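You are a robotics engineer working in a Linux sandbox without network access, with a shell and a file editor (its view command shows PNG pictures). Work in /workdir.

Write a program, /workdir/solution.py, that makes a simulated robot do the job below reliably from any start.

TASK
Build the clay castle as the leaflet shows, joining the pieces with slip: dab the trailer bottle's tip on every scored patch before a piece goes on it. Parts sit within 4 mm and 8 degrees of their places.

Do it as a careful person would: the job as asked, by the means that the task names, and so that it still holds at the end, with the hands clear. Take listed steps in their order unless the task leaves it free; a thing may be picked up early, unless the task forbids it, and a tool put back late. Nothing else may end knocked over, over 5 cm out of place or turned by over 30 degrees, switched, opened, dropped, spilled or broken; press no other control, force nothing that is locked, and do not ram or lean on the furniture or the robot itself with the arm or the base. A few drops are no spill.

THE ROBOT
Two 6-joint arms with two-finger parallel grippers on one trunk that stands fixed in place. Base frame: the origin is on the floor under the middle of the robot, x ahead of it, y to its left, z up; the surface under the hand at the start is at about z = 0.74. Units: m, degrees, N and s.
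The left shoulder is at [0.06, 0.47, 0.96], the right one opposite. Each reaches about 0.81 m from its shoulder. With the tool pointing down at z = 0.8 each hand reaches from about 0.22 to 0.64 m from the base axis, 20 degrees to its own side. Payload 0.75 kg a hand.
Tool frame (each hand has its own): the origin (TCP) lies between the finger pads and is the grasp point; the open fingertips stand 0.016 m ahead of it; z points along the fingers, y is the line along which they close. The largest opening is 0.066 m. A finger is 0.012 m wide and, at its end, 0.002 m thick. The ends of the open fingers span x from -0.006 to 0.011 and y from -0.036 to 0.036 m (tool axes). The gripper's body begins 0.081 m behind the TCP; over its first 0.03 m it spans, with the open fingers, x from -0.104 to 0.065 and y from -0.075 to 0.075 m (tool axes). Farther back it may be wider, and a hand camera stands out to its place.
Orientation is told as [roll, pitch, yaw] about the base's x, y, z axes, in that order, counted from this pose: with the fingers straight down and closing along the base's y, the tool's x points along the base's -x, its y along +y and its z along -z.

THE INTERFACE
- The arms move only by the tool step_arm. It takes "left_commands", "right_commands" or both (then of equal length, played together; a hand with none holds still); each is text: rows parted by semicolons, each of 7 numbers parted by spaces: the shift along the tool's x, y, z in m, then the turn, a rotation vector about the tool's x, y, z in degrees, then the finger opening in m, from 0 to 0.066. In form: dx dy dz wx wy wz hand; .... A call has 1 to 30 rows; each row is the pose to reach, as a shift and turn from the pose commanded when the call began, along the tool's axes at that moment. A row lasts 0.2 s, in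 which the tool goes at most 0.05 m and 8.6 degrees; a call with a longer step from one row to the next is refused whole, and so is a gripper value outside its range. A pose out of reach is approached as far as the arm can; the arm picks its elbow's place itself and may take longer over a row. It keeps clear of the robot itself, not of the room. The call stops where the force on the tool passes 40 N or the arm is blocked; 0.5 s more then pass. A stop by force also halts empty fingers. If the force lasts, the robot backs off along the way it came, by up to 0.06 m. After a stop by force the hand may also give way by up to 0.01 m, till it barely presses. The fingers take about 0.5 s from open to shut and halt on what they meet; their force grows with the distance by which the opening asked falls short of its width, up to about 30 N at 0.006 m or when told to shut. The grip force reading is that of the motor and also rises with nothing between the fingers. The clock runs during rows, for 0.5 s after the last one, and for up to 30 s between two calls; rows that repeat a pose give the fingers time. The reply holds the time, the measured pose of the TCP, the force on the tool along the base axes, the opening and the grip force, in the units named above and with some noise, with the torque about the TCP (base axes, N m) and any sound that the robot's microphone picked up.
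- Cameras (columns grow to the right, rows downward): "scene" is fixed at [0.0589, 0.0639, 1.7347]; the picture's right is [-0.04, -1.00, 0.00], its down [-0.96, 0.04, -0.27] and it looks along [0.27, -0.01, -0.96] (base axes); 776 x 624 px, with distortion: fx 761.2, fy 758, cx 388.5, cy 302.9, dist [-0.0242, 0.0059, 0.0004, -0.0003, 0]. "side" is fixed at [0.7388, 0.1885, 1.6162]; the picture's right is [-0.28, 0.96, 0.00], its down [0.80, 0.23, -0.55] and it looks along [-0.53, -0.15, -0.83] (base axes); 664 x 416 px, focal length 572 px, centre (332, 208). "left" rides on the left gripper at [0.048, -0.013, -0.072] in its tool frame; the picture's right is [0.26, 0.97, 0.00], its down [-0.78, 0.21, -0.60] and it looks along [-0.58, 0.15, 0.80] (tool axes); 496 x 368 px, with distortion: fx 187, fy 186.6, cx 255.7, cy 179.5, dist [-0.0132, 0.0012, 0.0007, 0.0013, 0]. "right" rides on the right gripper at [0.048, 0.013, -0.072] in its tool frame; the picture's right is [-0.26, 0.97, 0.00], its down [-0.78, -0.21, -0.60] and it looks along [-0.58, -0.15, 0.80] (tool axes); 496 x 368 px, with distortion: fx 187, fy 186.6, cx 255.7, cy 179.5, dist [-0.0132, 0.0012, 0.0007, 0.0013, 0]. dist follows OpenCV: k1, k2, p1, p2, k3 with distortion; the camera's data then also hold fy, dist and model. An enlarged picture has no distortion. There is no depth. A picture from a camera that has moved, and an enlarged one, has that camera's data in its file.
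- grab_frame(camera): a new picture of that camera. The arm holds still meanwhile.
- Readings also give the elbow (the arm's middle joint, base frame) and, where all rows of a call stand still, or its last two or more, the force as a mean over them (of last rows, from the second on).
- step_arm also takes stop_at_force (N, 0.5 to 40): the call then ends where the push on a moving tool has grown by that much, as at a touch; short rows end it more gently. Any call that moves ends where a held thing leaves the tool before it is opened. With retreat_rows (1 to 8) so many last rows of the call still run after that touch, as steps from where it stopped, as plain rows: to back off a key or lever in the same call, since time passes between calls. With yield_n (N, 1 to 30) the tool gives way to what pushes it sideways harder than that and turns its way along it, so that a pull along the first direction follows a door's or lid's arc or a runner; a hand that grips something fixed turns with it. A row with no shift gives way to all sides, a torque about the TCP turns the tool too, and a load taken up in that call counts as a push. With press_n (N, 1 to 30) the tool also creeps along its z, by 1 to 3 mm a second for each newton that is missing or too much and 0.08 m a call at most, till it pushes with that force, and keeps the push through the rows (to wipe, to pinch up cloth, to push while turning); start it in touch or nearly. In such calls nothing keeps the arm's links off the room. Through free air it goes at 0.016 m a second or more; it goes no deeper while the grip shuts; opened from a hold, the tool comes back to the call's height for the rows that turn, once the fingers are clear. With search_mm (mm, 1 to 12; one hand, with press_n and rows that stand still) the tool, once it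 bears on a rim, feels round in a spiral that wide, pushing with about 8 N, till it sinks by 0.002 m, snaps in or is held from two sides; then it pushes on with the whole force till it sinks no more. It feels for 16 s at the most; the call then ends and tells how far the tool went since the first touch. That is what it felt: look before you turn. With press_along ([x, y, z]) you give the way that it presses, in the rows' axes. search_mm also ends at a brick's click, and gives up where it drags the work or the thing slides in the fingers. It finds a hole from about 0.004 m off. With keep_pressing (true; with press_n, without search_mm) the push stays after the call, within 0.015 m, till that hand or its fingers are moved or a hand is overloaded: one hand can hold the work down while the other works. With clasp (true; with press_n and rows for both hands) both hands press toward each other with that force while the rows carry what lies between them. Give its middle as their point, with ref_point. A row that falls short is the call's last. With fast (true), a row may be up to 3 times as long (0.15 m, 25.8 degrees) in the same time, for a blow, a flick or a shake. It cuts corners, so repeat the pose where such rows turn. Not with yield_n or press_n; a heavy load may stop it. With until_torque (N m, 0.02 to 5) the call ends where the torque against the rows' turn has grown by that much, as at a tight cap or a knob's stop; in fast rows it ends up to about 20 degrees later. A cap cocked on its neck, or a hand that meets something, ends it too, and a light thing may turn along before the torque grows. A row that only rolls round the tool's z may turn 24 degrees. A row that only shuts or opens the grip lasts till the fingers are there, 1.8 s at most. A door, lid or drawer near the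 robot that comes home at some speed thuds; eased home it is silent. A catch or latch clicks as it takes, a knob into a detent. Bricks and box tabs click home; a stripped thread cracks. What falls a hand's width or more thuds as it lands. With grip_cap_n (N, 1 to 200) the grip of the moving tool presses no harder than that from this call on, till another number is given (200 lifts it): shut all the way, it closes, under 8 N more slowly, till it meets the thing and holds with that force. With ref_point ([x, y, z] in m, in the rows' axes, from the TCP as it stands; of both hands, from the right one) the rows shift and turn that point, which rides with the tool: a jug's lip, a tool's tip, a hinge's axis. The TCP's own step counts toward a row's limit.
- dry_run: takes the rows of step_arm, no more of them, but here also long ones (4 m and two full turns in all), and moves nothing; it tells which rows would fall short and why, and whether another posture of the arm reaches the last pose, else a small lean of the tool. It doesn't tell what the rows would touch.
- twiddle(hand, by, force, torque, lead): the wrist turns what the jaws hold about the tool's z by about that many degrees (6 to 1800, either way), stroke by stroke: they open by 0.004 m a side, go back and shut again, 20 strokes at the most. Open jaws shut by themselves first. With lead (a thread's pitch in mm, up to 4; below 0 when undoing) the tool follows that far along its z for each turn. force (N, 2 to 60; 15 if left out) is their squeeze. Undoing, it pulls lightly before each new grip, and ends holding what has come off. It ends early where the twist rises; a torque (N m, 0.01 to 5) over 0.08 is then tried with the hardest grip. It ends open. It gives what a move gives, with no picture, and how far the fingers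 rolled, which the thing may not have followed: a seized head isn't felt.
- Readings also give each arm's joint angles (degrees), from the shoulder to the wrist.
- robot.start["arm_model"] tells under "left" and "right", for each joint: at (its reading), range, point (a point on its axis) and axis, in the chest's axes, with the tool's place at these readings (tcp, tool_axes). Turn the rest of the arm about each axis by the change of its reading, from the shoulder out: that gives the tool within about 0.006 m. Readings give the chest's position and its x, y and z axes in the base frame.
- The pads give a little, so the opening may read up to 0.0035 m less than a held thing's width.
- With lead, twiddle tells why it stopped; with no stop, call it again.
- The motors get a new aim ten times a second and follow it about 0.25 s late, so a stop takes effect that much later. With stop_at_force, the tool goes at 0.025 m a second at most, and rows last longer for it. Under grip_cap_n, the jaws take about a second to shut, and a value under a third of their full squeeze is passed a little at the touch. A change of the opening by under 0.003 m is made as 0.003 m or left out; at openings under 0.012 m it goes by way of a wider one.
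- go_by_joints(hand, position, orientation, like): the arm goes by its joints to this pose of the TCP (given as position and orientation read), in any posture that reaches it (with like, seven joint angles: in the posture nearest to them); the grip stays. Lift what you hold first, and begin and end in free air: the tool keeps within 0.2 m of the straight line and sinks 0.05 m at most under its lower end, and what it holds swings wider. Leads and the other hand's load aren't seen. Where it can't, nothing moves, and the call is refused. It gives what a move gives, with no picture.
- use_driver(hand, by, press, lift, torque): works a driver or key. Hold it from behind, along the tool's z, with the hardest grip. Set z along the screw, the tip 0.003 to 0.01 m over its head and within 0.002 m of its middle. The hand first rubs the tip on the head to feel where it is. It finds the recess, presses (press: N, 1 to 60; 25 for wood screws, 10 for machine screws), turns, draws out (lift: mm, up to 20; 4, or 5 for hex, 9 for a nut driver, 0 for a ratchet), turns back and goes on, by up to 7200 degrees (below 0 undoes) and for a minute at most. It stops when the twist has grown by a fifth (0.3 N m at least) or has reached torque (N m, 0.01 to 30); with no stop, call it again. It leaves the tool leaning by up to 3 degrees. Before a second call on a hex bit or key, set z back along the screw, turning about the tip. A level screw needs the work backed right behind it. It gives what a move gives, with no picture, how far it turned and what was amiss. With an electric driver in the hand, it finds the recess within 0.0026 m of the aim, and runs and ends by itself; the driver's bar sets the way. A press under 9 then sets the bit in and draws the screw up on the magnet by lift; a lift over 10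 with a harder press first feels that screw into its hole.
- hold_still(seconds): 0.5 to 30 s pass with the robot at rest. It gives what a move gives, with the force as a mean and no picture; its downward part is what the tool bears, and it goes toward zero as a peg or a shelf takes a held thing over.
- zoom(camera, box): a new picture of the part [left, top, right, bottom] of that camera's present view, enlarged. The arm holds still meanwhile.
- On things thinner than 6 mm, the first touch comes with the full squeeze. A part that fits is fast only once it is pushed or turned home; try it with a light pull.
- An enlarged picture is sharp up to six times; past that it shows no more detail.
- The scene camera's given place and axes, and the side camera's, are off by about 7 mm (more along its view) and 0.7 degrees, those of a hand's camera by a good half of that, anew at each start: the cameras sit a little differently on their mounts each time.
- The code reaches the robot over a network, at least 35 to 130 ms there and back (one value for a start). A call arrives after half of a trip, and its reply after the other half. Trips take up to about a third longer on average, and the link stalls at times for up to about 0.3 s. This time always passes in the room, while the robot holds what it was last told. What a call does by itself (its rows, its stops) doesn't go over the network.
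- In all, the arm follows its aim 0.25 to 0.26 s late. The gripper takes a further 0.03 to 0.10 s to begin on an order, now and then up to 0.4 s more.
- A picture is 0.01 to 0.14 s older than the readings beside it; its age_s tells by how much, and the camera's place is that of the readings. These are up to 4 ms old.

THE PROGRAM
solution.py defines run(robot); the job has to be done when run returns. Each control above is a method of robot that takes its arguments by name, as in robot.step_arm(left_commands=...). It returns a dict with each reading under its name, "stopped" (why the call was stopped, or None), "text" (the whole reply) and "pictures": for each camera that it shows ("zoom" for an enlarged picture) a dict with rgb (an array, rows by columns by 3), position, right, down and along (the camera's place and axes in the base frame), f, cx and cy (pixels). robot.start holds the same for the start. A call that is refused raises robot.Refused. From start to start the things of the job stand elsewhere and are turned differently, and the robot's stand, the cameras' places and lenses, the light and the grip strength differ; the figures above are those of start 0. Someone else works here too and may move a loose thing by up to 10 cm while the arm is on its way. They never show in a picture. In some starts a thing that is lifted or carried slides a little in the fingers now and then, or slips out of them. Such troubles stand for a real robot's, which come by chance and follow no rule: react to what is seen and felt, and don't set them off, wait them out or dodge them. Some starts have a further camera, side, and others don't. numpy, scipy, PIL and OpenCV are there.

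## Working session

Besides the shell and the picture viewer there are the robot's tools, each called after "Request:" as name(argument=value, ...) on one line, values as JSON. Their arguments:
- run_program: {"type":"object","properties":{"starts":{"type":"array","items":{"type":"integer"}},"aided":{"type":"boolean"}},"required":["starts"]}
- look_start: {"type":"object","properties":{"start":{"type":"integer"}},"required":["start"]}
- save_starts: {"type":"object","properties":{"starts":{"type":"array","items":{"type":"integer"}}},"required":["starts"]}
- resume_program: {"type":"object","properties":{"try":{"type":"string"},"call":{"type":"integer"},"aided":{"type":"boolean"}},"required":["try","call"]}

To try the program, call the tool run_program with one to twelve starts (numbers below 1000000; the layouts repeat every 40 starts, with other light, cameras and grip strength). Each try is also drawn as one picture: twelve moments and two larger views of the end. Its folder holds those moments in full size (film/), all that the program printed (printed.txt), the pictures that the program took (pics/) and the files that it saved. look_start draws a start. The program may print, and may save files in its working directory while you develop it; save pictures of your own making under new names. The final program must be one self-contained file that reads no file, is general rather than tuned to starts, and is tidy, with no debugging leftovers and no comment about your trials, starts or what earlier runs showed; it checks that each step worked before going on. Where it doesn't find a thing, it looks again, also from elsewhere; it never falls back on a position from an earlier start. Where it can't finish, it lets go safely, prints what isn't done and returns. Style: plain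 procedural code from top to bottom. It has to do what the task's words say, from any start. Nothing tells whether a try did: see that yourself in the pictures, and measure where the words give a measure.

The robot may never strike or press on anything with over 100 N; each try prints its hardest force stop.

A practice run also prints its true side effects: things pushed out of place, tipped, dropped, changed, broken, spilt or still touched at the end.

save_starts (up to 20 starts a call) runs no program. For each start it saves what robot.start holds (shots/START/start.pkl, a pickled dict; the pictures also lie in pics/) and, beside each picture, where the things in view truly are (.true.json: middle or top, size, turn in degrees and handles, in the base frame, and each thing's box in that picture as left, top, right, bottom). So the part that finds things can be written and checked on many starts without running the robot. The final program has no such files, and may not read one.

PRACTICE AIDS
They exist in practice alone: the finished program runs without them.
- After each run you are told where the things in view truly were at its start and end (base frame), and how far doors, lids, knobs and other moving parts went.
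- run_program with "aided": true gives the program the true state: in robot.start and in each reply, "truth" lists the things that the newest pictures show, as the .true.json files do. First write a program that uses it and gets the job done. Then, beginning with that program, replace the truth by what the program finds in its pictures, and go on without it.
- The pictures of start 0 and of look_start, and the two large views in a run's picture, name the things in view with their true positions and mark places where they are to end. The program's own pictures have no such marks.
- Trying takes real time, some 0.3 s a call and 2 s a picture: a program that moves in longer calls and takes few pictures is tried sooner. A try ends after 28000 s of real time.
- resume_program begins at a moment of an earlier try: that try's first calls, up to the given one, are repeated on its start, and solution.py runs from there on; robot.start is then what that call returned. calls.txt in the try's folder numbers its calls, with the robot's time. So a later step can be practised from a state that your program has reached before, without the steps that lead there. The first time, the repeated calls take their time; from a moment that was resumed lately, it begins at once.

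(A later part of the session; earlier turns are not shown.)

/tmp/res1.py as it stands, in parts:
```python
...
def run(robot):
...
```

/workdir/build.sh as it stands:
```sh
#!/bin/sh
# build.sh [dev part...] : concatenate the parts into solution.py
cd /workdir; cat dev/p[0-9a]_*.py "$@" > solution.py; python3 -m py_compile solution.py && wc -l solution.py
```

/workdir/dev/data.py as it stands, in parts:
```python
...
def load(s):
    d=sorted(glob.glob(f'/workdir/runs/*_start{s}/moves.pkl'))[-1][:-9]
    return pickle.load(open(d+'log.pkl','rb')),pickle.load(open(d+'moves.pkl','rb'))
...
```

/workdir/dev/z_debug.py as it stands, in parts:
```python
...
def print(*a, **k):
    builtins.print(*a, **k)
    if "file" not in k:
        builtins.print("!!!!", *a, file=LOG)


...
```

```bash
cd /workdir; ./build.sh; awk 'length>120' solution.py | wc -l; cp -r dev dev_bak_14; cp solution.py dev/final_candidate_2.txt; diff dev/final_candidate_1.txt solution.py
```

```text
2597 solution.py
0
943,944c943,946
< def drive(arm, legs):
<     """Go through joint readings, each in at least so many rows, aiming past them by the expected lag."""
---
> def drive(arm, legs, eased=False):
>     """Go through joint readings, each in at least so many rows, aiming past them by the expected lag.
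> 
>     Eased, the change of that lag is spread over a whole call too, so that the arm sets off without a jerk."""
954a957,959
>     if eased:
>         twist = twist_between(arm.command, poses[-1])
>         poses = [twisted(arm.command, twist * k / 30, arm.command[:3, 3]) for k in range(1, 31)]
1203c1208,1210
<     drive(arm, [(arm.q + share * (goal - arm.q), rows) for share, rows in [(0.17, 9)] * gently + [(0.3, 2), (1, 2)]])
---
>     if gently:
>         drive(arm, [(arm.q + 0.14 * (goal - arm.q), 1)], eased=True)
>     drive(arm, [(arm.q + share * (goal - arm.q), 2) for share in (0.3, 1)])
```

Request:
run_program(starts=[7036,7037,7038,7039,7068,7108,7048,7049,7059,7067,7072,7075])

```text
start 7036: the program ran to its end; ended at 976 s after 509 calls; force stops 0; side effects: none; picture: runs/081_start7036/film.png
truly, at the start (base frame, m): castle floor middle [0.418, -0.02, 0.753], turned -90.0 degrees; gate wall middle [0.373, 0.17, 0.776], turned -90.0 degrees; window wall middle [0.445, 0.155, 0.776], turned -90.0 degrees; short wall middle [0.349, -0.051, 0.776], turned -75.0 degrees; round tower middle [0.273, 0.189, 0.783], turned -131.0 degrees; cone roof middle [0.305, -0.155, 0.769], turned -90.0 degrees; short wall middle [0.285, 0.037, 0.776], turned 142.0 degrees; round tower middle [0.333, 0.289, 0.783], turned 83.0 degrees; cone roof middle [0.344, -0.226, 0.769], turned 107.0 degrees; battlement roof middle [0.455, -0.166, 0.758], turned -177.0 degrees; square turret middle [0.255, -0.285, 0.762], turned -133.0 degrees; pyramid spire middle [0.319, 0.104, 0.765], turned 94.0 degrees; slip trailer bottle middle [0.395, -0.305, 0.829], turned -90.0 degrees; trailer stand middle [0.395, -0.305, 0.786], turned -90.0 degrees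; clay pieces board middle [0.365, -0.02, 0.744], turned -90.0 degrees; wire scoring tool middle [0.523, 0.259, 0.746], turned -86.0 degrees
truly, at the end (base frame, m): castle floor middle [0.418, -0.02, 0.753], turned -90.0 degrees; gate wall middle [0.401, -0.02, 0.786], turned 90.0 degrees; window wall middle [0.449, -0.018, 0.786], turned 90.0 degrees; short wall middle [0.425, 0.019, 0.786], turned 0.0 degrees; round tower middle [0.424, 0.05, 0.793], turned 97.0 degrees; cone roof middle [0.425, 0.05, 0.849], turned -151.0 degrees; short wall middle [0.423, -0.056, 0.786], turned 1.0 degrees; round tower middle [0.425, -0.088, 0.794], turned -96.0 degrees; cone roof middle [0.426, -0.089, 0.849], turned 47.0 degrees; battlement roof middle [0.425, -0.022, 0.823], turned 90.0 degrees; square turret middle [0.424, -0.02, 0.837], turned -180.0 degrees; pyramid spire middle [0.426, -0.021, 0.868], turned 0.0 degrees; slip trailer bottle middle [0.393, -0.309, 0.829], turned -89.0 degrees; black engobe brush middle [0.518, 0.7, 0.746], turned -88.0 degrees; slip brush middle [0.518, 0.47, 0.746], turned -93.0 degrees; trailer stand middle [0.392, -0.308, 0.786], turned -90.0 degrees

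start 7037: the program ran to its end; ended at 1018 s after 517 calls; force stops 0; side effects: none; picture: runs/081_start7037/film.png
truly, at the start (base frame, m): castle floor middle [0.476, 0.029, 0.753], turned -90.0 degrees; gate wall middle [0.43, 0.219, 0.776], turned -90.0 degrees; window wall middle [0.502, 0.204, 0.776], turned -90.0 degrees; short wall middle [0.388, 0.061, 0.776], turned 46.0 degrees; round tower middle [0.389, 0.194, 0.783], turned 72.0 degrees; cone roof middle [0.312, 0.195, 0.769], turned -64.0 degrees; short wall middle [0.373, 0.106, 0.776], turned 98.0 degrees; round tower middle [0.382, 0.278, 0.783], turned -136.0 degrees; cone roof middle [0.33, -0.212, 0.769], turned 1.0 degrees; battlement roof middle [0.334, -0.124, 0.758], turned 80.0 degrees; square turret middle [0.312, 0.126, 0.762], turned -50.0 degrees; pyramid spire middle [0.457, 0.307, 0.765], turned 93.0 degrees; slip trailer bottle middle [0.452, -0.256, 0.829], turned -90.0 degrees; clay pieces board middle [0.422, 0.029, 0.744], turned -90.0 degrees; trailer stand middle [0.452, -0.256, 0.786], turned -90.0 degrees; wire scoring tool middle [0.573, 0.309, 0.746], turned -86.0 degrees
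truly, at the end (base frame, m): castle floor middle [0.475, 0.03, 0.753], turned -90.0 degrees; gate wall middle [0.46, 0.029, 0.786], turned -90.0 degrees; window wall middle [0.504, 0.031, 0.786], turned -90.0 degrees; short wall middle [0.481, 0.067, 0.786], turned 0.0 degrees; round tower middle [0.481, 0.098, 0.794], turned -110.0 degrees; cone roof middle [0.482, 0.099, 0.849], turned 10.0 degrees; short wall middle [0.481, -0.005, 0.786], turned 0.0 degrees; round tower middle [0.481, -0.039, 0.793], turned -103.0 degrees; cone roof middle [0.482, -0.038, 0.849], turned 108.0 degrees; battlement roof middle [0.481, 0.031, 0.823], turned 90.0 degrees; square turret middle [0.481, 0.03, 0.838], turned -90.0 degrees; pyramid spire middle [0.482, 0.03, 0.869], turned 90.0 degrees; slip brush middle [0.568, 0.52, 0.746], turned -93.0 degrees; black engobe brush middle [0.568, 0.75, 0.746], turned -88.0 degrees; slip trailer bottle middle [0.45, -0.259, 0.829], turned -91.0 degrees; trailer stand middle [0.451, -0.257, 0.786], turned -91.0 degrees
truly, parts that move: right table drawer slides from 0 (shut) to 320 (open) mm: 0 at the start, 0 to 0 on the way, 0 at the end

start 7038: the program ran to its end; ended at 925 s after 492 calls; force stops 0; side effects: none; picture: runs/081_start7038/film.png
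truly, at the start (base frame, m): castle floor middle [0.419, -0.12, 0.753], turned -90.0 degrees; gate wall middle [0.373, 0.07, 0.776], turned -90.0 degrees; window wall middle [0.445, 0.055, 0.776], turned -90.0 degrees; short wall middle [0.254, -0.078, 0.776], turned -13.0 degrees; round tower middle [0.456, 0.256, 0.758], turned -3.0 degrees; cone roof middle [0.356, -0.267, 0.769], turned 101.0 degrees; short wall middle [0.269, -0.132, 0.776], turned -33.0 degrees; round tower middle [0.464, 0.13, 0.783], turned -88.0 degrees; cone roof middle [0.263, -0.323, 0.769], turned 33.0 degrees; battlement roof middle [0.465, -0.283, 0.758], turned 173.0 degrees; square turret middle [0.308, 0.15, 0.762], turned 80.0 degrees; pyramid spire middle [0.308, -0.197, 0.765], turned 99.0 degrees; clay pieces board middle [0.365, -0.12, 0.744], turned -90.0 degrees; slip trailer bottle middle [0.395, -0.405, 0.829], turned -90.0 degrees; trailer stand middle [0.395, -0.405, 0.786], turned -90.0 degrees; wire scoring tool middle [0.523, 0.159, 0.746], turned -86.0 degrees
truly, at the end (base frame, m): castle floor middle [0.418, -0.12, 0.753], turned -90.0 degrees; gate wall middle [0.404, -0.12, 0.786], turned -90.0 degrees; window wall middle [0.448, -0.12, 0.786], turned -90.0 degrees; short wall middle [0.425, -0.157, 0.786], turned 0.0 degrees; round tower middle [0.426, -0.053, 0.793], turned -93.0 degrees; cone roof middle [0.425, -0.053, 0.849], turned 27.0 degrees; short wall middle [0.425, -0.083, 0.786], turned 0.0 degrees; round tower middle [0.426, -0.187, 0.794], turned -58.0 degrees; cone roof middle [0.425, -0.189, 0.849], turned -26.0 degrees; battlement roof middle [0.425, -0.12, 0.823], turned 90.0 degrees; square turret middle [0.425, -0.119, 0.838],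 turned 90.0 degrees; pyramid spire middle [0.424, -0.12, 0.869], turned 90.0 degrees; slip trailer bottle middle [0.397, -0.405, 0.829], turned -89.0 degrees; trailer stand middle [0.394, -0.404, 0.786], turned -90.0 degrees; slip brush middle [0.518, 0.37, 0.746], turned -93.0 degrees
548 s: the tower cannot be set down there as it is held

start 7039: the program ran to its end; ended at 1019 s after 520 calls; force stops 0; side effects: none; picture: runs/081_start7039/film.png
truly, at the start (base frame, m): castle floor middle [0.418, -0.02, 0.753], turned -90.0 degrees; gate wall middle [0.373, 0.17, 0.776], turned -90.0 degrees; window wall middle [0.445, 0.155, 0.776], turned -90.0 degrees; short wall middle [0.273, 0.162, 0.776], turned 71.0 degrees; round tower middle [0.444, 0.244, 0.783], turned -67.0 degrees; cone roof middle [0.259, -0.117, 0.769], turned -92.0 degrees; short wall middle [0.272, 0.04, 0.776], turned -1.0 degrees; round tower middle [0.261, 0.224, 0.783], turned -52.0 degrees; cone roof middle [0.255, -0.215, 0.769], turned -122.0 degrees; battlement roof middle [0.423, -0.21, 0.758], turned -18.0 degrees; square turret middle [0.256, 0.1, 0.762], turned -139.0 degrees; pyramid spire middle [0.329, -0.016, 0.765], turned -87.0 degrees; slip trailer bottle middle [0.395, -0.305, 0.829], turned -90.0 degrees; trailer stand middle [0.395, -0.305, 0.786], turned -90.0 degrees; clay pieces board middle [0.365, -0.02, 0.744], turned -90.0 degrees; castle leaflet middle [0.622, -0.04, 0.873], turned -90.0 degrees
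truly, at the end (base frame, m): castle floor middle [0.419, -0.02, 0.753], turned -90.0 degrees; gate wall middle [0.401, -0.017, 0.786], turned 91.0 degrees; window wall middle [0.449, -0.02, 0.787], turned 90.0 degrees; short wall middle [0.424, -0.056, 0.786], turned -1.0 degrees; round tower middle [0.426, 0.049, 0.794], turned 113.0 degrees; cone roof middle [0.424, 0.048, 0.85], turned -137.0 degrees; short wall middle [0.424, 0.017, 0.786], turned 0.0 degrees; round tower middle [0.425, -0.089, 0.794], turned -66.0 degrees; cone roof middle [0.425, -0.087, 0.849], turned 149.0 degrees; battlement roof middle [0.424, -0.019, 0.824], turned 90.0 degrees; square turret middle [0.424, -0.018, 0.839], turned -90.0 degrees; pyramid spire middle [0.424, -0.019, 0.87], turned -90.0 degrees; black engobe brush middle [0.518, 0.7, 0.746], turned -88.0 degrees; slip trailer bottle middle [0.395, -0.306, 0.829], turned -81.0 degrees; slip brush middle [0.518, 0.47, 0.746], turned -93.0 degrees; trailer stand middle [0.394, -0.306, 0.786], turned -91.0 degrees
388 s: the right hand lost its hold

start 7068: the program ran to its end; ended at 1009 s after 520 calls; force stops 0; side effects: none; picture: runs/081_start7068/film.png
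truly, at the start (base frame, m): castle floor middle [0.419, -0.02, 0.753], turned -90.0 degrees; gate wall middle [0.373, 0.17, 0.776], turned -90.0 degrees; window wall middle [0.445, 0.155, 0.776], turned -90.0 degrees; short wall middle [0.268, -0.022, 0.776], turned -11.0 degrees; round tower middle [0.526, 0.287, 0.768], turned -120.0 degrees; cone roof middle [0.353, -0.166, 0.769], turned 66.0 degrees; short wall middle [0.359, 0.356, 0.744], turned -169.0 degrees; round tower middle [0.319, 0.178, 0.783], turned 108.0 degrees; cone roof middle [0.287, -0.23, 0.769], turned 86.0 degrees; battlement roof middle [0.46, -0.198, 0.758], turned 111.0 degrees; square turret middle [0.279, 0.1, 0.762], turned -56.0 degrees; pyramid spire middle [0.28, -0.071, 0.765], turned -157.0 degrees; slip trailer bottle middle [0.395, -0.305, 0.829], turned -90.0 degrees; clay pieces board middle [0.365, -0.02, 0.744], turned -90.0 degrees; trailer stand middle [0.395, -0.305, 0.786], turned -90.0 degrees; castle leaflet middle [0.622, -0.04, 0.873], turned -90.0 degrees
truly, at the end (base frame, m): castle floor middle [0.418, -0.021, 0.753], turned -90.0 degrees; gate wall middle [0.402, -0.021, 0.786], turned 90.0 degrees; window wall middle [0.446, -0.02, 0.786], turned 90.0 degrees; short wall middle [0.424, 0.017, 0.786], turned 0.0 degrees; round tower middle [0.425, -0.091, 0.794], turned 117.0 degrees; cone roof middle [0.424, 0.047, 0.85], turned 34.0 degrees; short wall middle [0.424, -0.057, 0.786], turned -1.0 degrees; round tower middle [0.423, 0.047, 0.793], turned -11.0 degrees; cone roof middle [0.425, -0.09, 0.85], turned 87.0 degrees; battlement roof middle [0.425, -0.02, 0.823], turned -90.0 degrees; square turret middle [0.424, -0.021, 0.838], turned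 -90.0 degrees; pyramid spire middle [0.424, -0.02, 0.869], turned 90.0 degrees; slip trailer bottle middle [0.393, -0.308, 0.829], turned -92.0 degrees; black engobe brush middle [0.518, 0.7, 0.746], turned -88.0 degrees; slip brush middle [0.515, 0.47, 0.746], turned -86.0 degrees; trailer stand middle [0.394, -0.306, 0.786], turned -90.0 degrees

start 7108: the program ran to its end; ended at 1050 s after 547 calls; force stops 0; side effects: none; picture: runs/081_start7108/film.png
truly, at the start (base frame, m): castle floor middle [0.419, -0.02, 0.753], turned -90.0 degrees; gate wall middle [0.373, 0.17, 0.776], turned -90.0 degrees; window wall middle [0.445, 0.155, 0.776], turned -90.0 degrees; short wall middle [0.268, -0.022, 0.776], turned -11.0 degrees; round tower middle [0.526, 0.287, 0.768], turned -120.0 degrees; cone roof middle [0.353, -0.166, 0.769], turned 66.0 degrees; short wall middle [0.359, 0.356, 0.744], turned -169.0 degrees; round tower middle [0.319, 0.178, 0.783], turned 108.0 degrees; cone roof middle [0.287, -0.23, 0.769], turned 86.0 degrees; battlement roof middle [0.46, -0.198, 0.758], turned 111.0 degrees; square turret middle [0.279, 0.1, 0.762], turned -56.0 degrees; pyramid spire middle [0.28, -0.071, 0.765], turned -157.0 degrees; slip trailer bottle middle [0.395, -0.305, 0.829], turned -90.0 degrees; trailer stand middle [0.395, -0.305, 0.786], turned -90.0 degrees; clay pieces board middle [0.365, -0.02, 0.744], turned -90.0 degrees; castle leaflet middle [0.622, -0.04, 0.873], turned -90.0 degrees
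truly, at the end (base frame, m): castle floor middle [0.413, -0.016, 0.753], turned -90.0 degrees; gate wall middle [0.397, -0.016, 0.786], turned -90.0 degrees; window wall middle [0.443, -0.016, 0.786], turned 90.0 degrees; short wall middle [0.421, 0.019, 0.786], turned -1.0 degrees; round tower middle [0.42, -0.084, 0.793], turned 94.0 degrees; cone roof middle [0.42, 0.053, 0.849], turned 170.0 degrees; short wall middle [0.421, -0.053, 0.786], turned -1.0 degrees; round tower middle [0.419, 0.053, 0.793], turned -29.0 degrees; cone roof middle [0.419, -0.082, 0.849], turned 101.0 degrees; battlement roof middle [0.42, -0.016, 0.824], turned -91.0 degrees; square turret middle [0.419, -0.015, 0.839], turned -1.0 degrees; pyramid spire middle [0.418, -0.015, 0.87], turned 90.0 degrees; slip trailer bottle middle [0.391, -0.302, 0.829], turned -90.0 degrees; black engobe brush middle [0.518, 0.7, 0.746], turned -88.0 degrees; slip brush middle [0.515, 0.47, 0.746], turned -86.0 degrees; trailer stand middle [0.391, -0.304, 0.786], turned -89.0 degrees
92 s: the tower seems to have moved

start 7048: the program ran to its end; ended at 1092 s after 561 calls; force stops 0; side effects: none; picture: runs/081_start7048/film.png
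truly, at the start (base frame, m): castle floor middle [0.518, -0.052, 0.753], turned -90.0 degrees; gate wall middle [0.472, 0.138, 0.776], turned -90.0 degrees; window wall middle [0.544, 0.123, 0.776], turned -90.0 degrees; short wall middle [0.419, 0.2, 0.776], turned 86.0 degrees; round tower middle [0.626, 0.246, 0.768], turned 59.0 degrees; cone roof middle [0.405, -0.188, 0.769], turned -90.0 degrees; short wall middle [0.408, 0.048, 0.776], turned 40.0 degrees; round tower middle [0.471, 0.218, 0.783], turned -13.0 degrees; cone roof middle [0.406, -0.268, 0.769], turned -90.0 degrees; battlement roof middle [0.544, -0.242, 0.758], turned -70.0 degrees; square turret middle [0.367, -0.32, 0.762], turned 96.0 degrees; pyramid spire middle [0.376, -0.052, 0.765], turned 135.0 degrees; slip trailer bottle middle [0.496, -0.337, 0.829], turned -90.0 degrees; trailer stand middle [0.496, -0.337, 0.786], turned -90.0 degrees; clay pieces board middle [0.465, -0.052, 0.744], turned -90.0 degrees; castle leaflet middle [0.722, -0.09, 0.873], turned -90.0 degrees
truly, at the end (base frame, m): castle floor middle [0.518, -0.052, 0.753], turned -90.0 degrees; gate wall middle [0.501, -0.051, 0.786], turned 91.0 degrees; window wall middle [0.546, -0.052, 0.786], turned -90.0 degrees; short wall middle [0.522, -0.088, 0.786], turned 0.0 degrees; round tower middle [0.524, -0.12, 0.793], turned -101.0 degrees; cone roof middle [0.524, 0.018, 0.849], turned -77.0 degrees; short wall middle [0.523, -0.014, 0.786], turned 0.0 degrees; round tower middle [0.525, 0.016, 0.794], turned -162.0 degrees; cone roof middle [0.524, -0.12, 0.849], turned 0.0 degrees; battlement roof middle [0.523, -0.051, 0.823], turned 90.0 degrees; square turret middle [0.523, -0.051, 0.838], turned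 91.0 degrees; pyramid spire middle [0.524, -0.05, 0.869], turned 180.0 degrees; slip trailer bottle middle [0.495, -0.338, 0.829], turned -96.0 degrees; trailer stand middle [0.495, -0.338, 0.786], turned -90.0 degrees; black engobe brush middle [0.618, 0.65, 0.746], turned -88.0 degrees; slip brush middle [0.618, 0.42, 0.746], turned -93.0 degrees

start 7049: the program ran to its end; ended at 1820 s after 817 calls; force stops 0; side effects: none; picture: runs/081_start7049/film.png
truly, at the start (base frame, m): castle floor middle [0.538, 0.031, 0.753], turned -76.0 degrees; gate wall middle [0.473, 0.22, 0.776], turned -90.0 degrees; window wall middle [0.545, 0.205, 0.776], turned -90.0 degrees; short wall middle [0.639, 0.294, 0.763], turned 5.0 degrees; round tower middle [0.537, 0.349, 0.783], turned -112.0 degrees; cone roof middle [0.377, -0.149, 0.769], turned -77.0 degrees; short wall middle [0.369, 0.165, 0.776], turned 134.0 degrees; round tower middle [0.364, 0.22, 0.783], turned -42.0 degrees; cone roof middle [0.389, -0.26, 0.769], turned 74.0 degrees; battlement roof middle [0.525, -0.148, 0.758], turned -90.0 degrees; square turret middle [0.437, 0.112, 0.762], turned -109.0 degrees; pyramid spire middle [0.369, 0.074, 0.765], turned 154.0 degrees; slip trailer bottle middle [0.495, -0.255, 0.829], turned -90.0 degrees; clay pieces board middle [0.465, 0.03, 0.744], turned -90.0 degrees; wire scoring tool middle [0.619, 0.309, 0.746], turned -86.0 degrees; trailer stand middle [0.495, -0.255, 0.786], turned -90.0 degrees
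truly, at the end (base frame, m): castle floor middle [0.538, 0.031, 0.753], turned -76.0 degrees; gate wall middle [0.522, 0.028, 0.786], turned -76.0 degrees; window wall middle [0.569, 0.04, 0.786], turned -75.0 degrees; short wall middle [0.537, 0.071, 0.786], turned -166.0 degrees; round tower middle [0.537, 0.349, 0.783], turned -112.0 degrees; cone roof middle [0.377, -0.149, 0.769], turned -77.0 degrees; short wall middle [0.553, -0.003, 0.786], turned 14.0 degrees; round tower middle [0.364, 0.22, 0.783], turned -42.0 degrees; cone roof middle [0.389, -0.26, 0.769], turned 74.0 degrees; battlement roof middle [0.429, 0.039, 0.758], turned -103.0 degrees; square turret middle [0.437, 0.112, 0.762], turned -109.0 degrees; pyramid spire middle [0.369, 0.074, 0.765], turned 154.0 degrees; slip trailer bottle middle [0.495, -0.255, 0.829], turned -91.0 degrees; slip brush middle [0.618, 0.52, 0.746], turned -93.0 degrees; black engobe brush middle [0.618, 0.75, 0.746], turned -88.0 degrees; trailer stand middle [0.495, -0.255, 0.786], turned -90.0 degrees
261 s: the window wall is not where the left hand expected it
824 s: the fingers did not get around the roof
846 s: the fingers did not get around the roof
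896 s: the fingers did not get around the roof
914 s: the fingers did not get around the roof
932 s: the fingers did not get around the roof
982 s: the fingers did not get around the roof
1248 s: the fingers did not get around the roof
1267 s: the fingers did not get around the roof
1288 s: the fingers did not get around the roof
1338 s: the fingers did not get around the roof
1360 s: the fingers did not get around the roof
1381 s: the fingers did not get around the roof
1681 s: the fingers did not get around the roof
1728 s: the fingers did not get around the roof
1744 s: the fingers did not get around the roof
1762 s: the fingers did not get around the roof
1779 s: the fingers did not get around the roof
1798 s: the fingers did not get around the roof
1815 s: the fingers did not get around the roof
Not done: a roof is not on the castle.
Not done: a turret is not on the castle.
Not done: a spire is not on the castle.
Not done: a tower is not on the castle.
Not done: a tower is not on the castle.
Not done: a cone is not on the castle.
Not done: a cone is not on the castle.

start 7059: the program ran to its end; ended at 4004 s after 996 calls; force stops 0; side effects: none; picture: runs/081_start7059/film.png
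truly, at the start (base frame, m): castle floor middle [0.518, -0.136, 0.753], turned -93.0 degrees; gate wall middle [0.473, 0.07, 0.776], turned -90.0 degrees; window wall middle [0.545, 0.055, 0.776], turned -90.0 degrees; short wall middle [0.609, -0.001, 0.769], turned -178.0 degrees; round tower middle [0.412, 0.101, 0.783], turned -37.0 degrees; cone roof middle [0.409, -0.342, 0.769], turned 107.0 degrees; short wall middle [0.35, 0.013, 0.776], turned -98.0 degrees; round tower middle [0.615, 0.19, 0.768], turned -26.0 degrees; cone roof middle [0.36, -0.409, 0.769], turned -105.0 degrees; battlement roof middle [0.509, -0.305, 0.758], turned -89.0 degrees; square turret middle [0.364, 0.237, 0.754], turned 164.0 degrees; pyramid spire middle [0.381, -0.094, 0.765], turned -155.0 degrees; slip trailer bottle middle [0.495, -0.405, 0.829], turned -90.0 degrees; trailer stand middle [0.495, -0.405, 0.786], turned -90.0 degrees; clay pieces board middle [0.465, -0.12, 0.744], turned -90.0 degrees; castle leaflet middle [0.722, -0.14, 0.873], turned -90.0 degrees
truly, at the end (base frame, m): castle floor middle [0.518, -0.135, 0.753], turned -93.0 degrees; gate wall middle [0.502, -0.133, 0.786], turned -93.0 degrees; window wall middle [0.546, -0.137, 0.786], turned -93.0 degrees; short wall middle [0.526, -0.098, 0.786], turned 177.0 degrees; round tower middle [0.412, 0.101, 0.783], turned -37.0 degrees; cone roof middle [0.409, -0.342, 0.769], turned 107.0 degrees; short wall middle [0.522, -0.172, 0.786], turned -4.0 degrees; round tower middle [0.527, -0.068, 0.794], turned -92.0 degrees; cone roof middle [0.36, -0.409, 0.769], turned -105.0 degrees; battlement roof middle [0.524, -0.222, 0.768], turned -178.0 degrees; square turret middle [0.524, -0.136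, 0.772], turned -93.0 degrees; pyramid spire middle [0.52, -0.138, 0.811], turned 87.0 degrees; slip trailer bottle middle [0.492, -0.406, 0.829], turned -101.0 degrees; trailer stand middle [0.492, -0.406, 0.786], turned -90.0 degrees; black engobe brush middle [0.618, 0.6, 0.746], turned -88.0 degrees
truly, parts that move: right table drawer slides from 0 (shut) to 320 (open) mm: 0 at the start, 0 to 0 on the way, 0 at the end
157 s: the fingers did not close on the short wall
206 s: the right arm cannot reach there
594 s: the right hand lost its hold
727 s: the floor is not where the right hand expected it
758 s: the floor is not where the right hand expected it
788 s: the floor is not where the right hand expected it
819 s: the floor is not where the right hand expected it
865 s: the turret met nothing where it should
901 s: the floor is not where the right hand expected it
1129 s: the floor is not where the right hand expected it
1162 s: the floor is not where the right hand expected it
1221 s: the fingers did not close on the turret
1232 s: the fingers did not close on the turret
1354 s: the bottle met something on its way down
1416 s: the spire met nothing where it should
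1744 s: the bottle met something on its way down
2118 s: the bottle met something on its way down
2492 s: the bottle met something on its way down
2867 s: the bottle met something on its way down
3240 s: the bottle met something on its way down
3615 s: the bottle met something on its way down
3989 s: the bottle met something on its way down
Not done: a turret sits off its place.
Not done: a tower is not on the castle.
Not done: a cone is not on the castle.
Not done: a cone is not on the castle.

start 7067: the program ran to its end; ended at 1042 s after 546 calls; force stops 0; side effects: none; picture: runs/081_start7067/film.png
truly, at the start (base frame, m): castle floor middle [0.469, 0.03, 0.753], turned -90.0 degrees; gate wall middle [0.423, 0.22, 0.776], turned -90.0 degrees; window wall middle [0.495, 0.205, 0.776], turned -90.0 degrees; short wall middle [0.303, 0.163, 0.776], turned 167.0 degrees; round tower middle [0.313, 0.259, 0.783], turned 137.0 degrees; cone roof middle [0.369, -0.277, 0.769], turned -70.0 degrees; short wall middle [0.393, -0.028, 0.776], turned 110.0 degrees; round tower middle [0.568, 0.237, 0.758], turned -88.0 degrees; cone roof middle [0.365, 0.072, 0.769], turned -162.0 degrees; battlement roof middle [0.44, -0.14, 0.758], turned -19.0 degrees; square turret middle [0.364, 0.389, 0.754], turned -12.0 degrees; pyramid spire middle [0.478, 0.288, 0.765], turned 161.0 degrees; clay pieces board middle [0.415, 0.03, 0.744], turned -90.0 degrees; slip trailer bottle middle [0.445, -0.255, 0.829], turned -90.0 degrees; trailer stand middle [0.445, -0.255, 0.786], turned -90.0 degrees; wire scoring tool middle [0.551, 0.311, 0.747], turned -92.0 degrees
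truly, at the end (base frame, m): castle floor middle [0.467, 0.031, 0.753], turned -89.0 degrees; gate wall middle [0.452, 0.032, 0.786], turned 91.0 degrees; window wall middle [0.498, 0.032, 0.786], turned 92.0 degrees; short wall middle [0.475, -0.005, 0.786], turned 1.0 degrees; round tower middle [0.475, -0.038, 0.794], turned -24.0 degrees; cone roof middle [0.475, -0.038, 0.849], turned 80.0 degrees; short wall middle [0.474, 0.069, 0.786], turned -179.0 degrees; round tower middle [0.473, 0.1, 0.794], turned -155.0 degrees; cone roof middle [0.473, 0.101, 0.849], turned -101.0 degrees; battlement roof middle [0.474, 0.032, 0.823], turned 91.0 degrees; square turret middle [0.474, 0.033, 0.839], turned 180.0 degrees; pyramid spire middle [0.474, 0.032, 0.87], turned -179.0 degrees; slip brush middle [0.568, 0.52, 0.746], turned -93.0 degrees; slip trailer bottle middle [0.445, -0.256, 0.829], turned -91.0 degrees; black engobe brush middle [0.568, 0.75, 0.746], turned -88.0 degrees; trailer stand middle [0.444, -0.256, 0.786], turned -90.0 degrees
truly, parts that move: right table drawer slides from 0 (shut) to 320 (open) mm: 0 at the start, 0 to 0 on the way, 0 at the end

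start 7072: the program ran to its end; ended at 1165 s after 592 calls; force stops 0; side effects: none; picture: runs/081_start7072/film.png
truly, at the start (base frame, m): castle floor middle [0.514, -0.026, 0.753], turned -176.0 degrees; gate wall middle [0.473, 0.12, 0.776], turned -90.0 degrees; window wall middle [0.545, 0.105, 0.776], turned -90.0 degrees; short wall middle [0.369, 0.126, 0.776], turned -161.0 degrees; round tower middle [0.521, 0.258, 0.783], turned 164.0 degrees; cone roof middle [0.377, -0.178, 0.769], turned -74.0 degrees; short wall middle [0.634, 0.193, 0.757], turned 97.0 degrees; round tower middle [0.416, 0.222, 0.783], turned -92.0 degrees; cone roof middle [0.497, -0.155, 0.769], turned 162.0 degrees; battlement roof middle [0.525, -0.248, 0.758], turned -90.0 degrees; square turret middle [0.377, 0.018, 0.762], turned -23.0 degrees; pyramid spire middle [0.421, -0.328, 0.765], turned -115.0 degrees; slip trailer bottle middle [0.495, -0.355, 0.829], turned -90.0 degrees; clay pieces board middle [0.465, -0.07, 0.744], turned -90.0 degrees; wire scoring tool middle [0.626, 0.209, 0.746], turned -86.0 degrees; trailer stand middle [0.495, -0.355, 0.786], turned -90.0 degrees
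truly, at the end (base frame, m): castle floor middle [0.513, -0.026, 0.753], turned -175.0 degrees; gate wall middle [0.511, -0.009, 0.786], turned -175.0 degrees; window wall middle [0.516, -0.054, 0.787], turned -175.0 degrees; short wall middle [0.476, -0.036, 0.786], turned -85.0 degrees; round tower middle [0.581, -0.03, 0.794], turned 98.0 degrees; cone roof middle [0.446, -0.04, 0.849], turned -85.0 degrees; short wall middle [0.553, -0.029, 0.786], turned -86.0 degrees; round tower middle [0.446, -0.041, 0.794], turned 170.0 degrees; cone roof middle [0.581, -0.029, 0.849], turned 47.0 degrees; battlement roof middle [0.513, -0.032, 0.824], turned 5.0 degrees; square turret middle [0.513, -0.033, 0.838], turned -85.0 degrees; pyramid spire middle [0.513, -0.032, 0.869], turned -85.0 degrees; slip trailer bottle middle [0.492, -0.356, 0.829], turned -91.0 degrees; trailer stand middle [0.493, -0.356, 0.786], turned -91.0 degrees; black engobe brush middle [0.618, 0.65, 0.746], turned -88.0 degrees

start 7075: the program ran to its end; ended at 1019 s after 532 calls; force stops 0; side effects: none; picture: runs/081_start7075/film.png
truly, at the start (base frame, m): castle floor middle [0.39, -0.159, 0.753], turned -92.0 degrees; gate wall middle [0.323, 0.02, 0.776], turned -90.0 degrees; window wall middle [0.395, 0.005, 0.776], turned -90.0 degrees; short wall middle [0.495, 0.075, 0.751], turned -94.0 degrees; round tower middle [0.233, -0.04, 0.783], turned 134.0 degrees; cone roof middle [0.275, -0.292, 0.769], turned 68.0 degrees; short wall middle [0.212, 0.203, 0.744], turned 42.0 degrees; round tower middle [0.412, 0.117, 0.783], turned 31.0 degrees; cone roof middle [0.287, -0.364, 0.769], turned -146.0 degrees; battlement roof middle [0.375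, -0.348, 0.758], turned -90.0 degrees; square turret middle [0.361, -0.009, 0.762], turned 0.0 degrees; pyramid spire middle [0.217, -0.368, 0.765], turned 75.0 degrees; slip trailer bottle middle [0.345, -0.455, 0.829], turned -90.0 degrees; trailer stand middle [0.345, -0.455, 0.786], turned -90.0 degrees; castle leaflet middle [0.572, -0.19, 0.873], turned -90.0 degrees; clay pieces board middle [0.315, -0.17, 0.744], turned -90.0 degrees
truly, at the end (base frame, m): castle floor middle [0.389, -0.159, 0.753], turned -92.0 degrees; gate wall middle [0.372, -0.157, 0.786], turned -92.0 degrees; window wall middle [0.419, -0.159, 0.786], turned -92.0 degrees; short wall middle [0.398, -0.122, 0.786], turned 177.0 degrees; round tower middle [0.399, -0.091, 0.794], turned -111.0 degrees; cone roof middle [0.399, -0.091, 0.849], turned 81.0 degrees; short wall middle [0.393, -0.195, 0.786], turned -2.0 degrees; round tower middle [0.393, -0.226, 0.793], turned 60.0 degrees; cone roof middle [0.393, -0.226, 0.849], turned -117.0 degrees; battlement roof middle [0.396, -0.159, 0.824], turned -92.0 degrees; square turret middle [0.397, -0.159, 0.838], turned -2.0 degrees; pyramid spire middle [0.395, -0.159, 0.869], turned 88.0 degrees; slip trailer bottle middle [0.341, -0.458, 0.829], turned -91.0 degrees; trailer stand middle [0.343, -0.456, 0.786], turned -91.0 degrees; black engobe brush middle [0.468, 0.55, 0.746], turned -88.0 degrees; slip brush middle [0.468, 0.32, 0.746], turned -93.0 degrees
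```

```bash
cd /workdir; for s in 7049 7059; do ls runs/081_start$s/film | tr '\n' ' '; echo; done; awk '$2>560 && $2<850' runs/081_start7049/calls.txt | awk '{printf "%s:%s:%s ", $1,$2,substr($4,1,4)}'; echo; awk '$2>580 && $2<640' runs/081_start7059/calls.txt | awk '{printf "%s:%s:%s ", $1,$2,substr($4,1,4)}'; echo; ls runs/081_start7049/pics | grep png | tr '\n' ' ' | cut -c1-200
```

```text
00_0s.png 01_81s.png 02_180s.png 03_282s.png 04_568s.png 05_832s.png 06_990s.png 07_1173s.png 08_1367s.png 09_1656s.png 10_1785s.png 11_1820s.png 
00_0s.png 01_101s.png 02_265s.png 03_511s.png 04_871s.png 05_1135s.png 06_1698s.png 07_2242s.png 08_2644s.png 09_3047s.png 10_3604s.png 11_4004s.png 
255:568.3:hold 256:592.2:hold 257:599.6:step 258:603.4:step 259:603.4:zoom 260:605.9:step 261:606.9:step 262:608.3:step 263:608.4:zoom 264:612.4:step 265:612.5:zoom 266:614.8:step 267:614.8:zoom 268:617.1:step 269:619.7:step 270:622.3:step 271:623.7:step 272:625.4:step 273:625.4:zoom 274:629.0:step 275:629.1:zoom 276:631.4:step 277:634.0:step 278:636.5:step 279:637.9:step 280:639.6:step 281:639.7:zoom 282:645.4:step 283:645.5:zoom 284:647.8:step 285:647.9:zoom 286:650.2:step 287:653.2:step 288:655.8:step 289:657.2:step 290:659.1:step 291:659.2:zoom 292:661.9:step 293:662.0:zoom 294:664.3:step 295:667.3:step 296:669.9:step 297:671.2:step 298:673.2:step 299:673.3:zoom 300:678.0:step 301:678.1:zoom 302:681.0:step 303:681.8:step 304:682.8:step 305:684.2:step 306:688.9:step 307:693.3:step 308:693.4:zoom 309:696.0:step 310:698.2:step 311:699.2:step 312:700.6:step 313:704.4:step 314:704.4:zoom 315:706.8:step 316:706.8:zoom 317:710.4:step 318:710.5:zoom 319:712.8:step 320:713.6:step 321:714.5:step 322:715.9:step 323:720.3:step 324:720.4:zoom 325:722.3:step 326:722.4:zoom 327:727.8:step 328:734.2:step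 329:734.3:zoom 330:736.6:step 331:738.8:step 332:741.0:step 333:742.4:step 334:743.8:step 335:747.0:step 336:747.1:zoom 337:750.1:step 338:750.8:step 339:751.8:step 340:753.2:step 341:753.3:zoom 342:757.7:step 343:757.8:zoom 344:760.1:step 345:761.6:step 346:763.0:step 347:763.0:zoom 348:766.9:step 349:767.0:zoom 350:769.2:step 351:769.3:zoom 352:771.6:step 353:774.2:step 354:777.0:step 355:778.4:step 356:780.1:step 357:780.2:zoom 358:782.1:step 359:782.2:zoom 360:784.5:step 361:784.5:zoom 362:786.9:step 363:789.5:step 364:792.2:step 365:793.6:step 366:795.3:step 367:795.4:zoom 368:800.3:step 369:800.4:zoom 370:803.3:step 371:804.1:step 372:805.1:step 373:806.6:step 374:811.2:step 375:817.8:step 376:819.0:step 377:819.1:zoom 378:821.6:step 379:821.7:zoom 380:824.2:step 381:825.8:step 382:831.6:step 383:831.6:grab 384:831.7:zoom 385:831.8:zoom 386:831.9:zoom 387:832.0:zoom 388:832.1:zoom 389:832.2:zoom 390:832.2:zoom 391:839.8:step 392:844.0:step 393:844.1:zoom 394:846.4:step 395:847.8:step 
313:583.8:step 314:583.9:zoom 315:586.1:step 316:587.5:step 317:588.9:step 318:594.0:step 319:595.3:step 320:598.5:step 321:598.6:grab 322:598.6:zoom 323:598.7:zoom 324:598.8:zoom 325:613.1:step 326:613.2:zoom 327:618.2:step 328:624.0:step 329:624.0:zoom 330:626.9:step 331:628.3:step 332:634.9:step 333:636.2:step 
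000_left.png 000_right.png 000_scene.png 000_side.png 006_scene.png 007_zoom.png 008_zoom.png 009_zoom.png 010_zoom.png 011_zoom.png 012_zoom.png 013_zoom.png 017_zoom.png 020_zoom.png 024_zoom.png 02
```

View /workdir/runs/081_start7049/film.png

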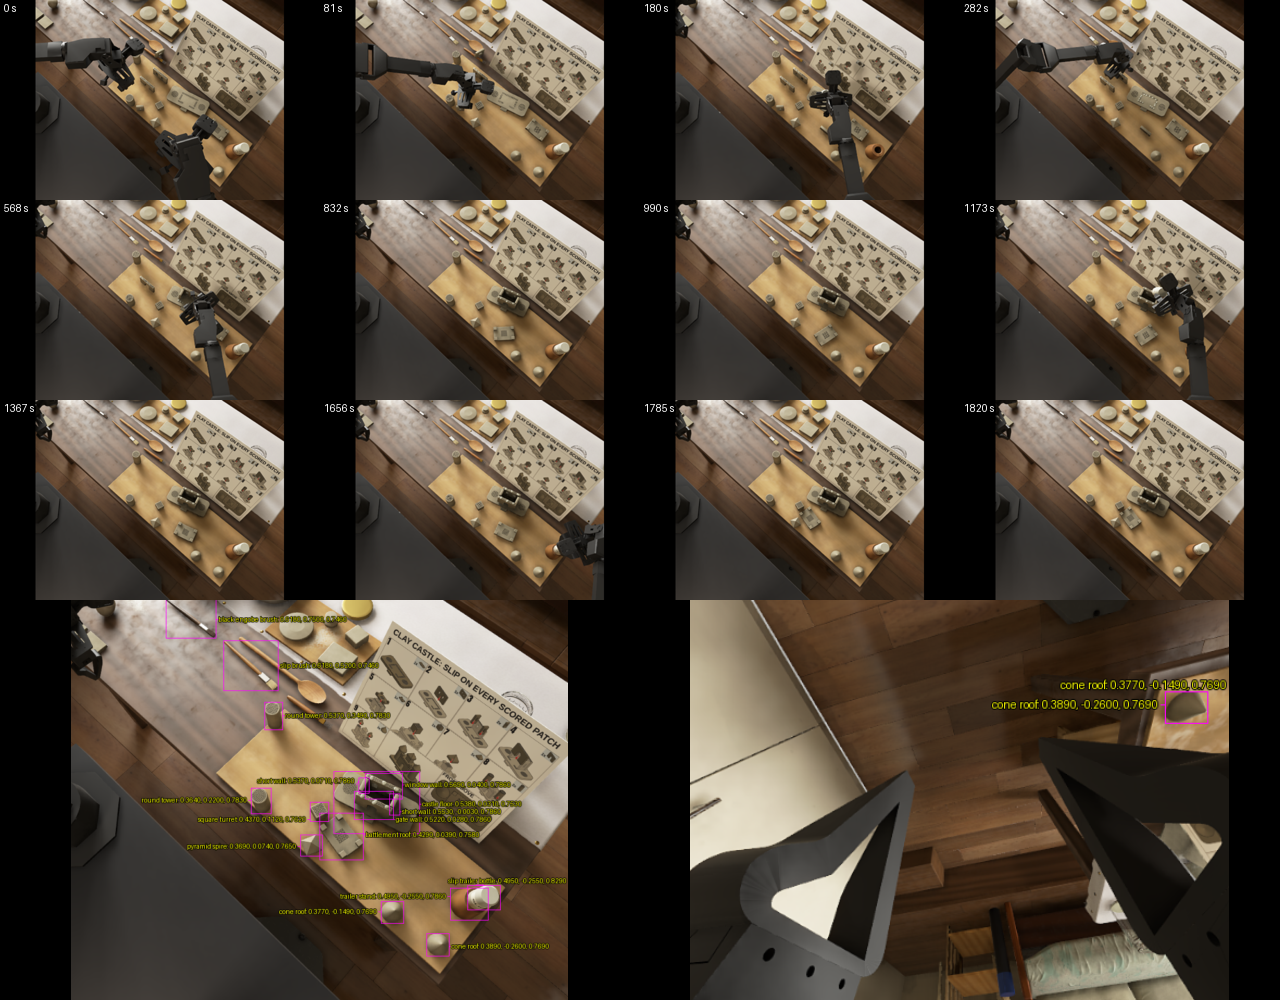

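```bash
cd /workdir; python3 - <<'EOF'
import cv2,glob,json,numpy as np
def tile(run,call):
    f=glob.glob('/workdir/runs/%s/pics/%03d_*.png'%(run,call))[0]
    im=cv2.imread(f);j=json.load(open(f[:-3]+'json'))
    im=cv2.resize(im,(420,312));cv2.putText(im,'%s %d'%(run[-4:],call),(3,18),0,.6,(0,255,255),2)
    print(run,call,np.round(j['position'],3),np.round(j['along'],2),np.round(j['right'],2))
    return im
a=[tile('081_start7049',c) for c in (379,393)]+[tile('081_start7059',c) for c in (314,322,326,329)]
cv2.imwrite('/tmp/a.png',np.vstack([np.hstack(a[:3]),np.hstack(a[3:])]))
EOF
grep -h "measure_castle" -A1 runs/06[35]_*/log.txt | grep -o " \(roof\|turret\|spire\|tower\|cone\|shortwall\|short wall\|gate wall\|window wall\)([0-9]*,[0-9.]*,[0-9.]*)" | python3 -c "
import sys,re,collections,numpy as np
d=collections.defaultdict(list)
for l in sys.stdin:
    m=re.match(r' (.*)\((\d+),([\d.]+),([\d.]+)',l); d[m[1]].append([float(m[3]),float(m[4])])
for k,v in d.items(): print(k,len(v),np.percentile(v,[0,3,10,50],axis=0).T.round(2).tolist())
"; sed -n '/^def look(/,/^def [a-z_]*(/p' dev/p7_look.py
```

```text
081_start7049 379 [ 0.428 -0.081  0.861] [-0.24  0.54 -0.8 ] [-0.87 -0.48 -0.06]
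window wall 24 [[0.65, 0.66, 0.68, 0.8], [0.39, 0.41, 0.49, 0.62]]
short wall 46 [[0.55, 0.6, 0.63, 0.72], [0.31, 0.42, 0.44, 0.59]]
gate wall 23 [[0.63, 0.7, 0.74, 0.84], [0.49, 0.52, 0.55, 0.7]]
roof 22 [[0.65, 0.65, 0.66, 0.76], [0.5, 0.5, 0.54, 0.69]]
turret 22 [[0.67, 0.67, 0.71, 0.74], [0.44, 0.48, 0.54, 0.6]]
spire 21 [[0.57, 0.67, 0.77, 0.87], [0.46, 0.46, 0.53, 0.68]]
tower 42 [[0.6, 0.64, 0.71, 0.81], [0.35, 0.51, 0.57, 0.64]]
cone 42 [[0.77, 0.79, 0.84, 0.9], [0.53, 0.55, 0.58, 0.7]]
def look(arm, focus, points, least=0.5, rivals=(), widths=(1, 1, 2.5, 2.5)):
    """Take a picture of these points and fit all that it shows. This corrects the arm's error, the grip, and
    the poses of the things in focus. Out of focus, the castle's floor is the steadiest mark."""
    J = camera_doubt(arm)
    tool = tool_at(arm)
    view = hand_view(arm, points, least)
    if arm.held is not None:
        fit_held(arm, view)
    camera, S = view.T, J @ arm.doubt @ J.T
    things = view.things = [t for t in present() + [WORLD.board]
                            if among(t, focus) or len(edge_points(view, t, 8, plain=True)[0]) > 5]
    before = [t.T for t in things]
    if not focus and sum(len(edge_points(view, t, 4, things, view.riders)[0]) for t in things) < 100:
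        return view

    def freedoms_for(width):
        return [freedom(None, np.linalg.cholesky(S), tool[:3, 3])] + [
            freedom([t], loose_spread(t, width if among(t, focus) else 0.35 if t is WORLD.floor else 0.8))
            for t in things]

    tries = [(1.5, T) for T in rivals] + [(width, None) for width in (widths if arm.looks > 1 else 8 * [1])]
    doubtful = focus and not focus[0].sure
    quality, freedoms = best_fit(view, things, focus, freedoms_for, tries, arm.clay if doubtful else None,
                                 screens=[PLATFORM, WORLD.leaflet])
    if quality < (0.5 if doubtful else 0.42):
        for thing, T in zip(things, before):
            thing.T = T
        arm.looks = min(arm.looks, 2)
        raise Trouble(f"the {focus[0].kind if focus else 'table'} is not where the {arm.name} hand expected it")
    if arm.clay is None and among(WORLD.floor, things) and WORLD.floor.seen * WORLD.floor.match > 40:
        colours = colours_of(view, WORLD.floor, things + view.riders)
        arm.clay = np.median(colours, 0) if len(colours) > 8 else None
    for thing, T in zip(things, before):
        fitted, kept = thing.T, among(thing, focus)
        if len(thing.variants) > 1 and thing.match > 0.6 and (kept or thing.flat and not thing.known):
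            weigh(view, thing, things + view.riders)
        if not kept and thing is not WORLD.floor:
            thing.T = T @ inverse(fitted) @ thing.T
        thing.missed = thing.seen > 60 and thing.match < 0.2
    tell_long_walls_apart()
    gain = arm.doubt @ J.T @ np.linalg.inv(S)
    for _ in range(3):
        arm.error = arm.error + gain @ twist_between(tool_at(arm), view.T @ inverse(camera) @ tool)
    arm.doubt = arm.doubt - gain @ (S - freedoms[0].covariance) @ gain.T
    arm.looks += 1
    return view


def unseen_from(arm, tool, points, things):Traceback (most recent call last):
  File "<stdin>", line 8, in <module>
  File "<stdin>", line 3, in tile
IndexError: list index out of range
```

View /tmp/a.png

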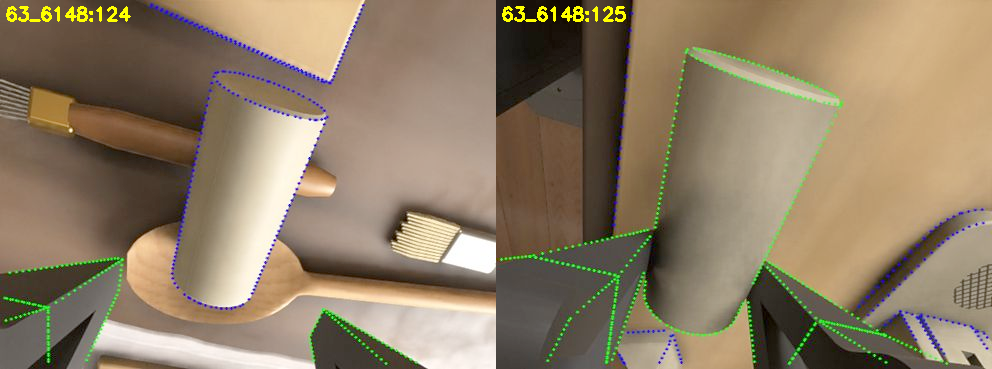

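```bash
cd /workdir; for s in 7049 7059; do ls runs/081_start$s/pics | grep png | awk -F_ '$1>300' | cut -c1-7| tr '\n' ' ' | cut -c1-700; echo; done; python3 - <<'EOF'
import cv2,glob,json,numpy as np
def tile(run,call):
    g=glob.glob('/workdir/runs/%s/pics/%03d_*.png'%(run,call))
    if not g: return np.zeros((312,420,3),np.uint8)
    f=g[0];im=cv2.imread(f);j=json.load(open(f[:-3]+'json'))
    im=cv2.resize(im,(420,312));cv2.putText(im,'%s %d'%(run[-4:],call),(3,18),0,.6,(0,255,255),2)
    print(run,call,np.round(j['position'],3),np.round(j['along'],2),np.round(j['right'],2))
    return im
a=[tile('081_start7049',c) for c in (377,379)]+[tile('081_start7059',c) for c in (314,322,326,329)]
cv2.imwrite('/tmp/a.png',np.vstack([np.hstack(a[:3]),np.hstack(a[3:])]))
EOF
```

```text
302_zoo 304_zoo 306_zoo 312_zoo 314_zoo 321_zoo 323_zoo 325_zoo 331_zoo 333_zoo 340_zoo 342_zoo 349_zoo 356_zoo 358_zoo 360_zoo 366_zoo 368_zoo 371_zoo 379_zoo 384_zoo 386_zoo 390_zoo 392_zoo 394_zoo 400_zoo 403_zoo 405_zoo 411_zoo 413_zoo 421_zoo 423_zoo 428_sce 429_zoo 430_zoo 431_zoo 432_zoo 433_zoo 434_zoo 435_zoo 438_zoo 443_sce 444_zoo 445_zoo 446_zoo 447_zoo 448_zoo 449_zoo 450_zoo 452_zoo 457_zoo 462_zoo 466_zoo 471_sce 472_zoo 473_zoo 474_zoo 475_zoo 476_zoo 477_zoo 478_zoo 480_zoo 484_sce 485_zoo 486_zoo 487_zoo 488_zoo 489_zoo 490_zoo 491_zoo 494_zoo 498_sce 499_zoo 500_zoo 501_zoo 502_zoo 503_zoo 504_zoo 505_zoo 508_zoo 513_zoo 518_zoo 522_zoo 524_zoo 529_sce 530_zoo 531_zoo 532_

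1009_zo 1014_zo 1016_zo 1018_zo 1022_sc 1023_zo 1024_zo 1025_zo 1027_zo 1045_zo 1049_zo 1051_zo 1053_zo 1056_zo 304_zoo 307_zoo 309_zoo 315_zoo 317_zoo 319_zoo 323_zoo 326_zoo 328_zoo 334_zoo 336_zoo 338_zoo 345_zoo 347_zoo 353_zoo 361_sce 362_zoo 363_zoo 364_zoo 366_zoo 369_zoo 378_zoo 383_zoo 387_zoo 389_zoo 395_zoo 397_zoo 399_zoo 405_zoo 407_zoo 414_zoo 419_zoo 422_sce 423_zoo 424_zoo 425_zoo 427_zoo 433_zoo 438_zoo 441_sce 442_zoo 443_zoo 444_zoo 446_zoo 452_zoo 457_zoo 460_sce 461_zoo 462_zoo 463_zoo 465_zoo 471_zoo 476_zoo 479_sce 480_zoo 481_zoo 482_zoo 484_zoo 490_zoo 495_zoo 497_zoo 499_zoo 507_sce 508_zoo 509_zoo 510_zoo 512_zoo 514_zoo 520_zoo 525_zoo 528_sce 529_zoo 530_zoo 531_

081_start7049 379 [ 0.428 -0.081  0.861] [-0.24  0.54 -0.8 ] [-0.87 -0.48 -0.06]
081_start7059 326 [ 0.496 -0.219  1.014] [ 0.52  0.64 -0.57] [-0.75  0.66  0.05]
```

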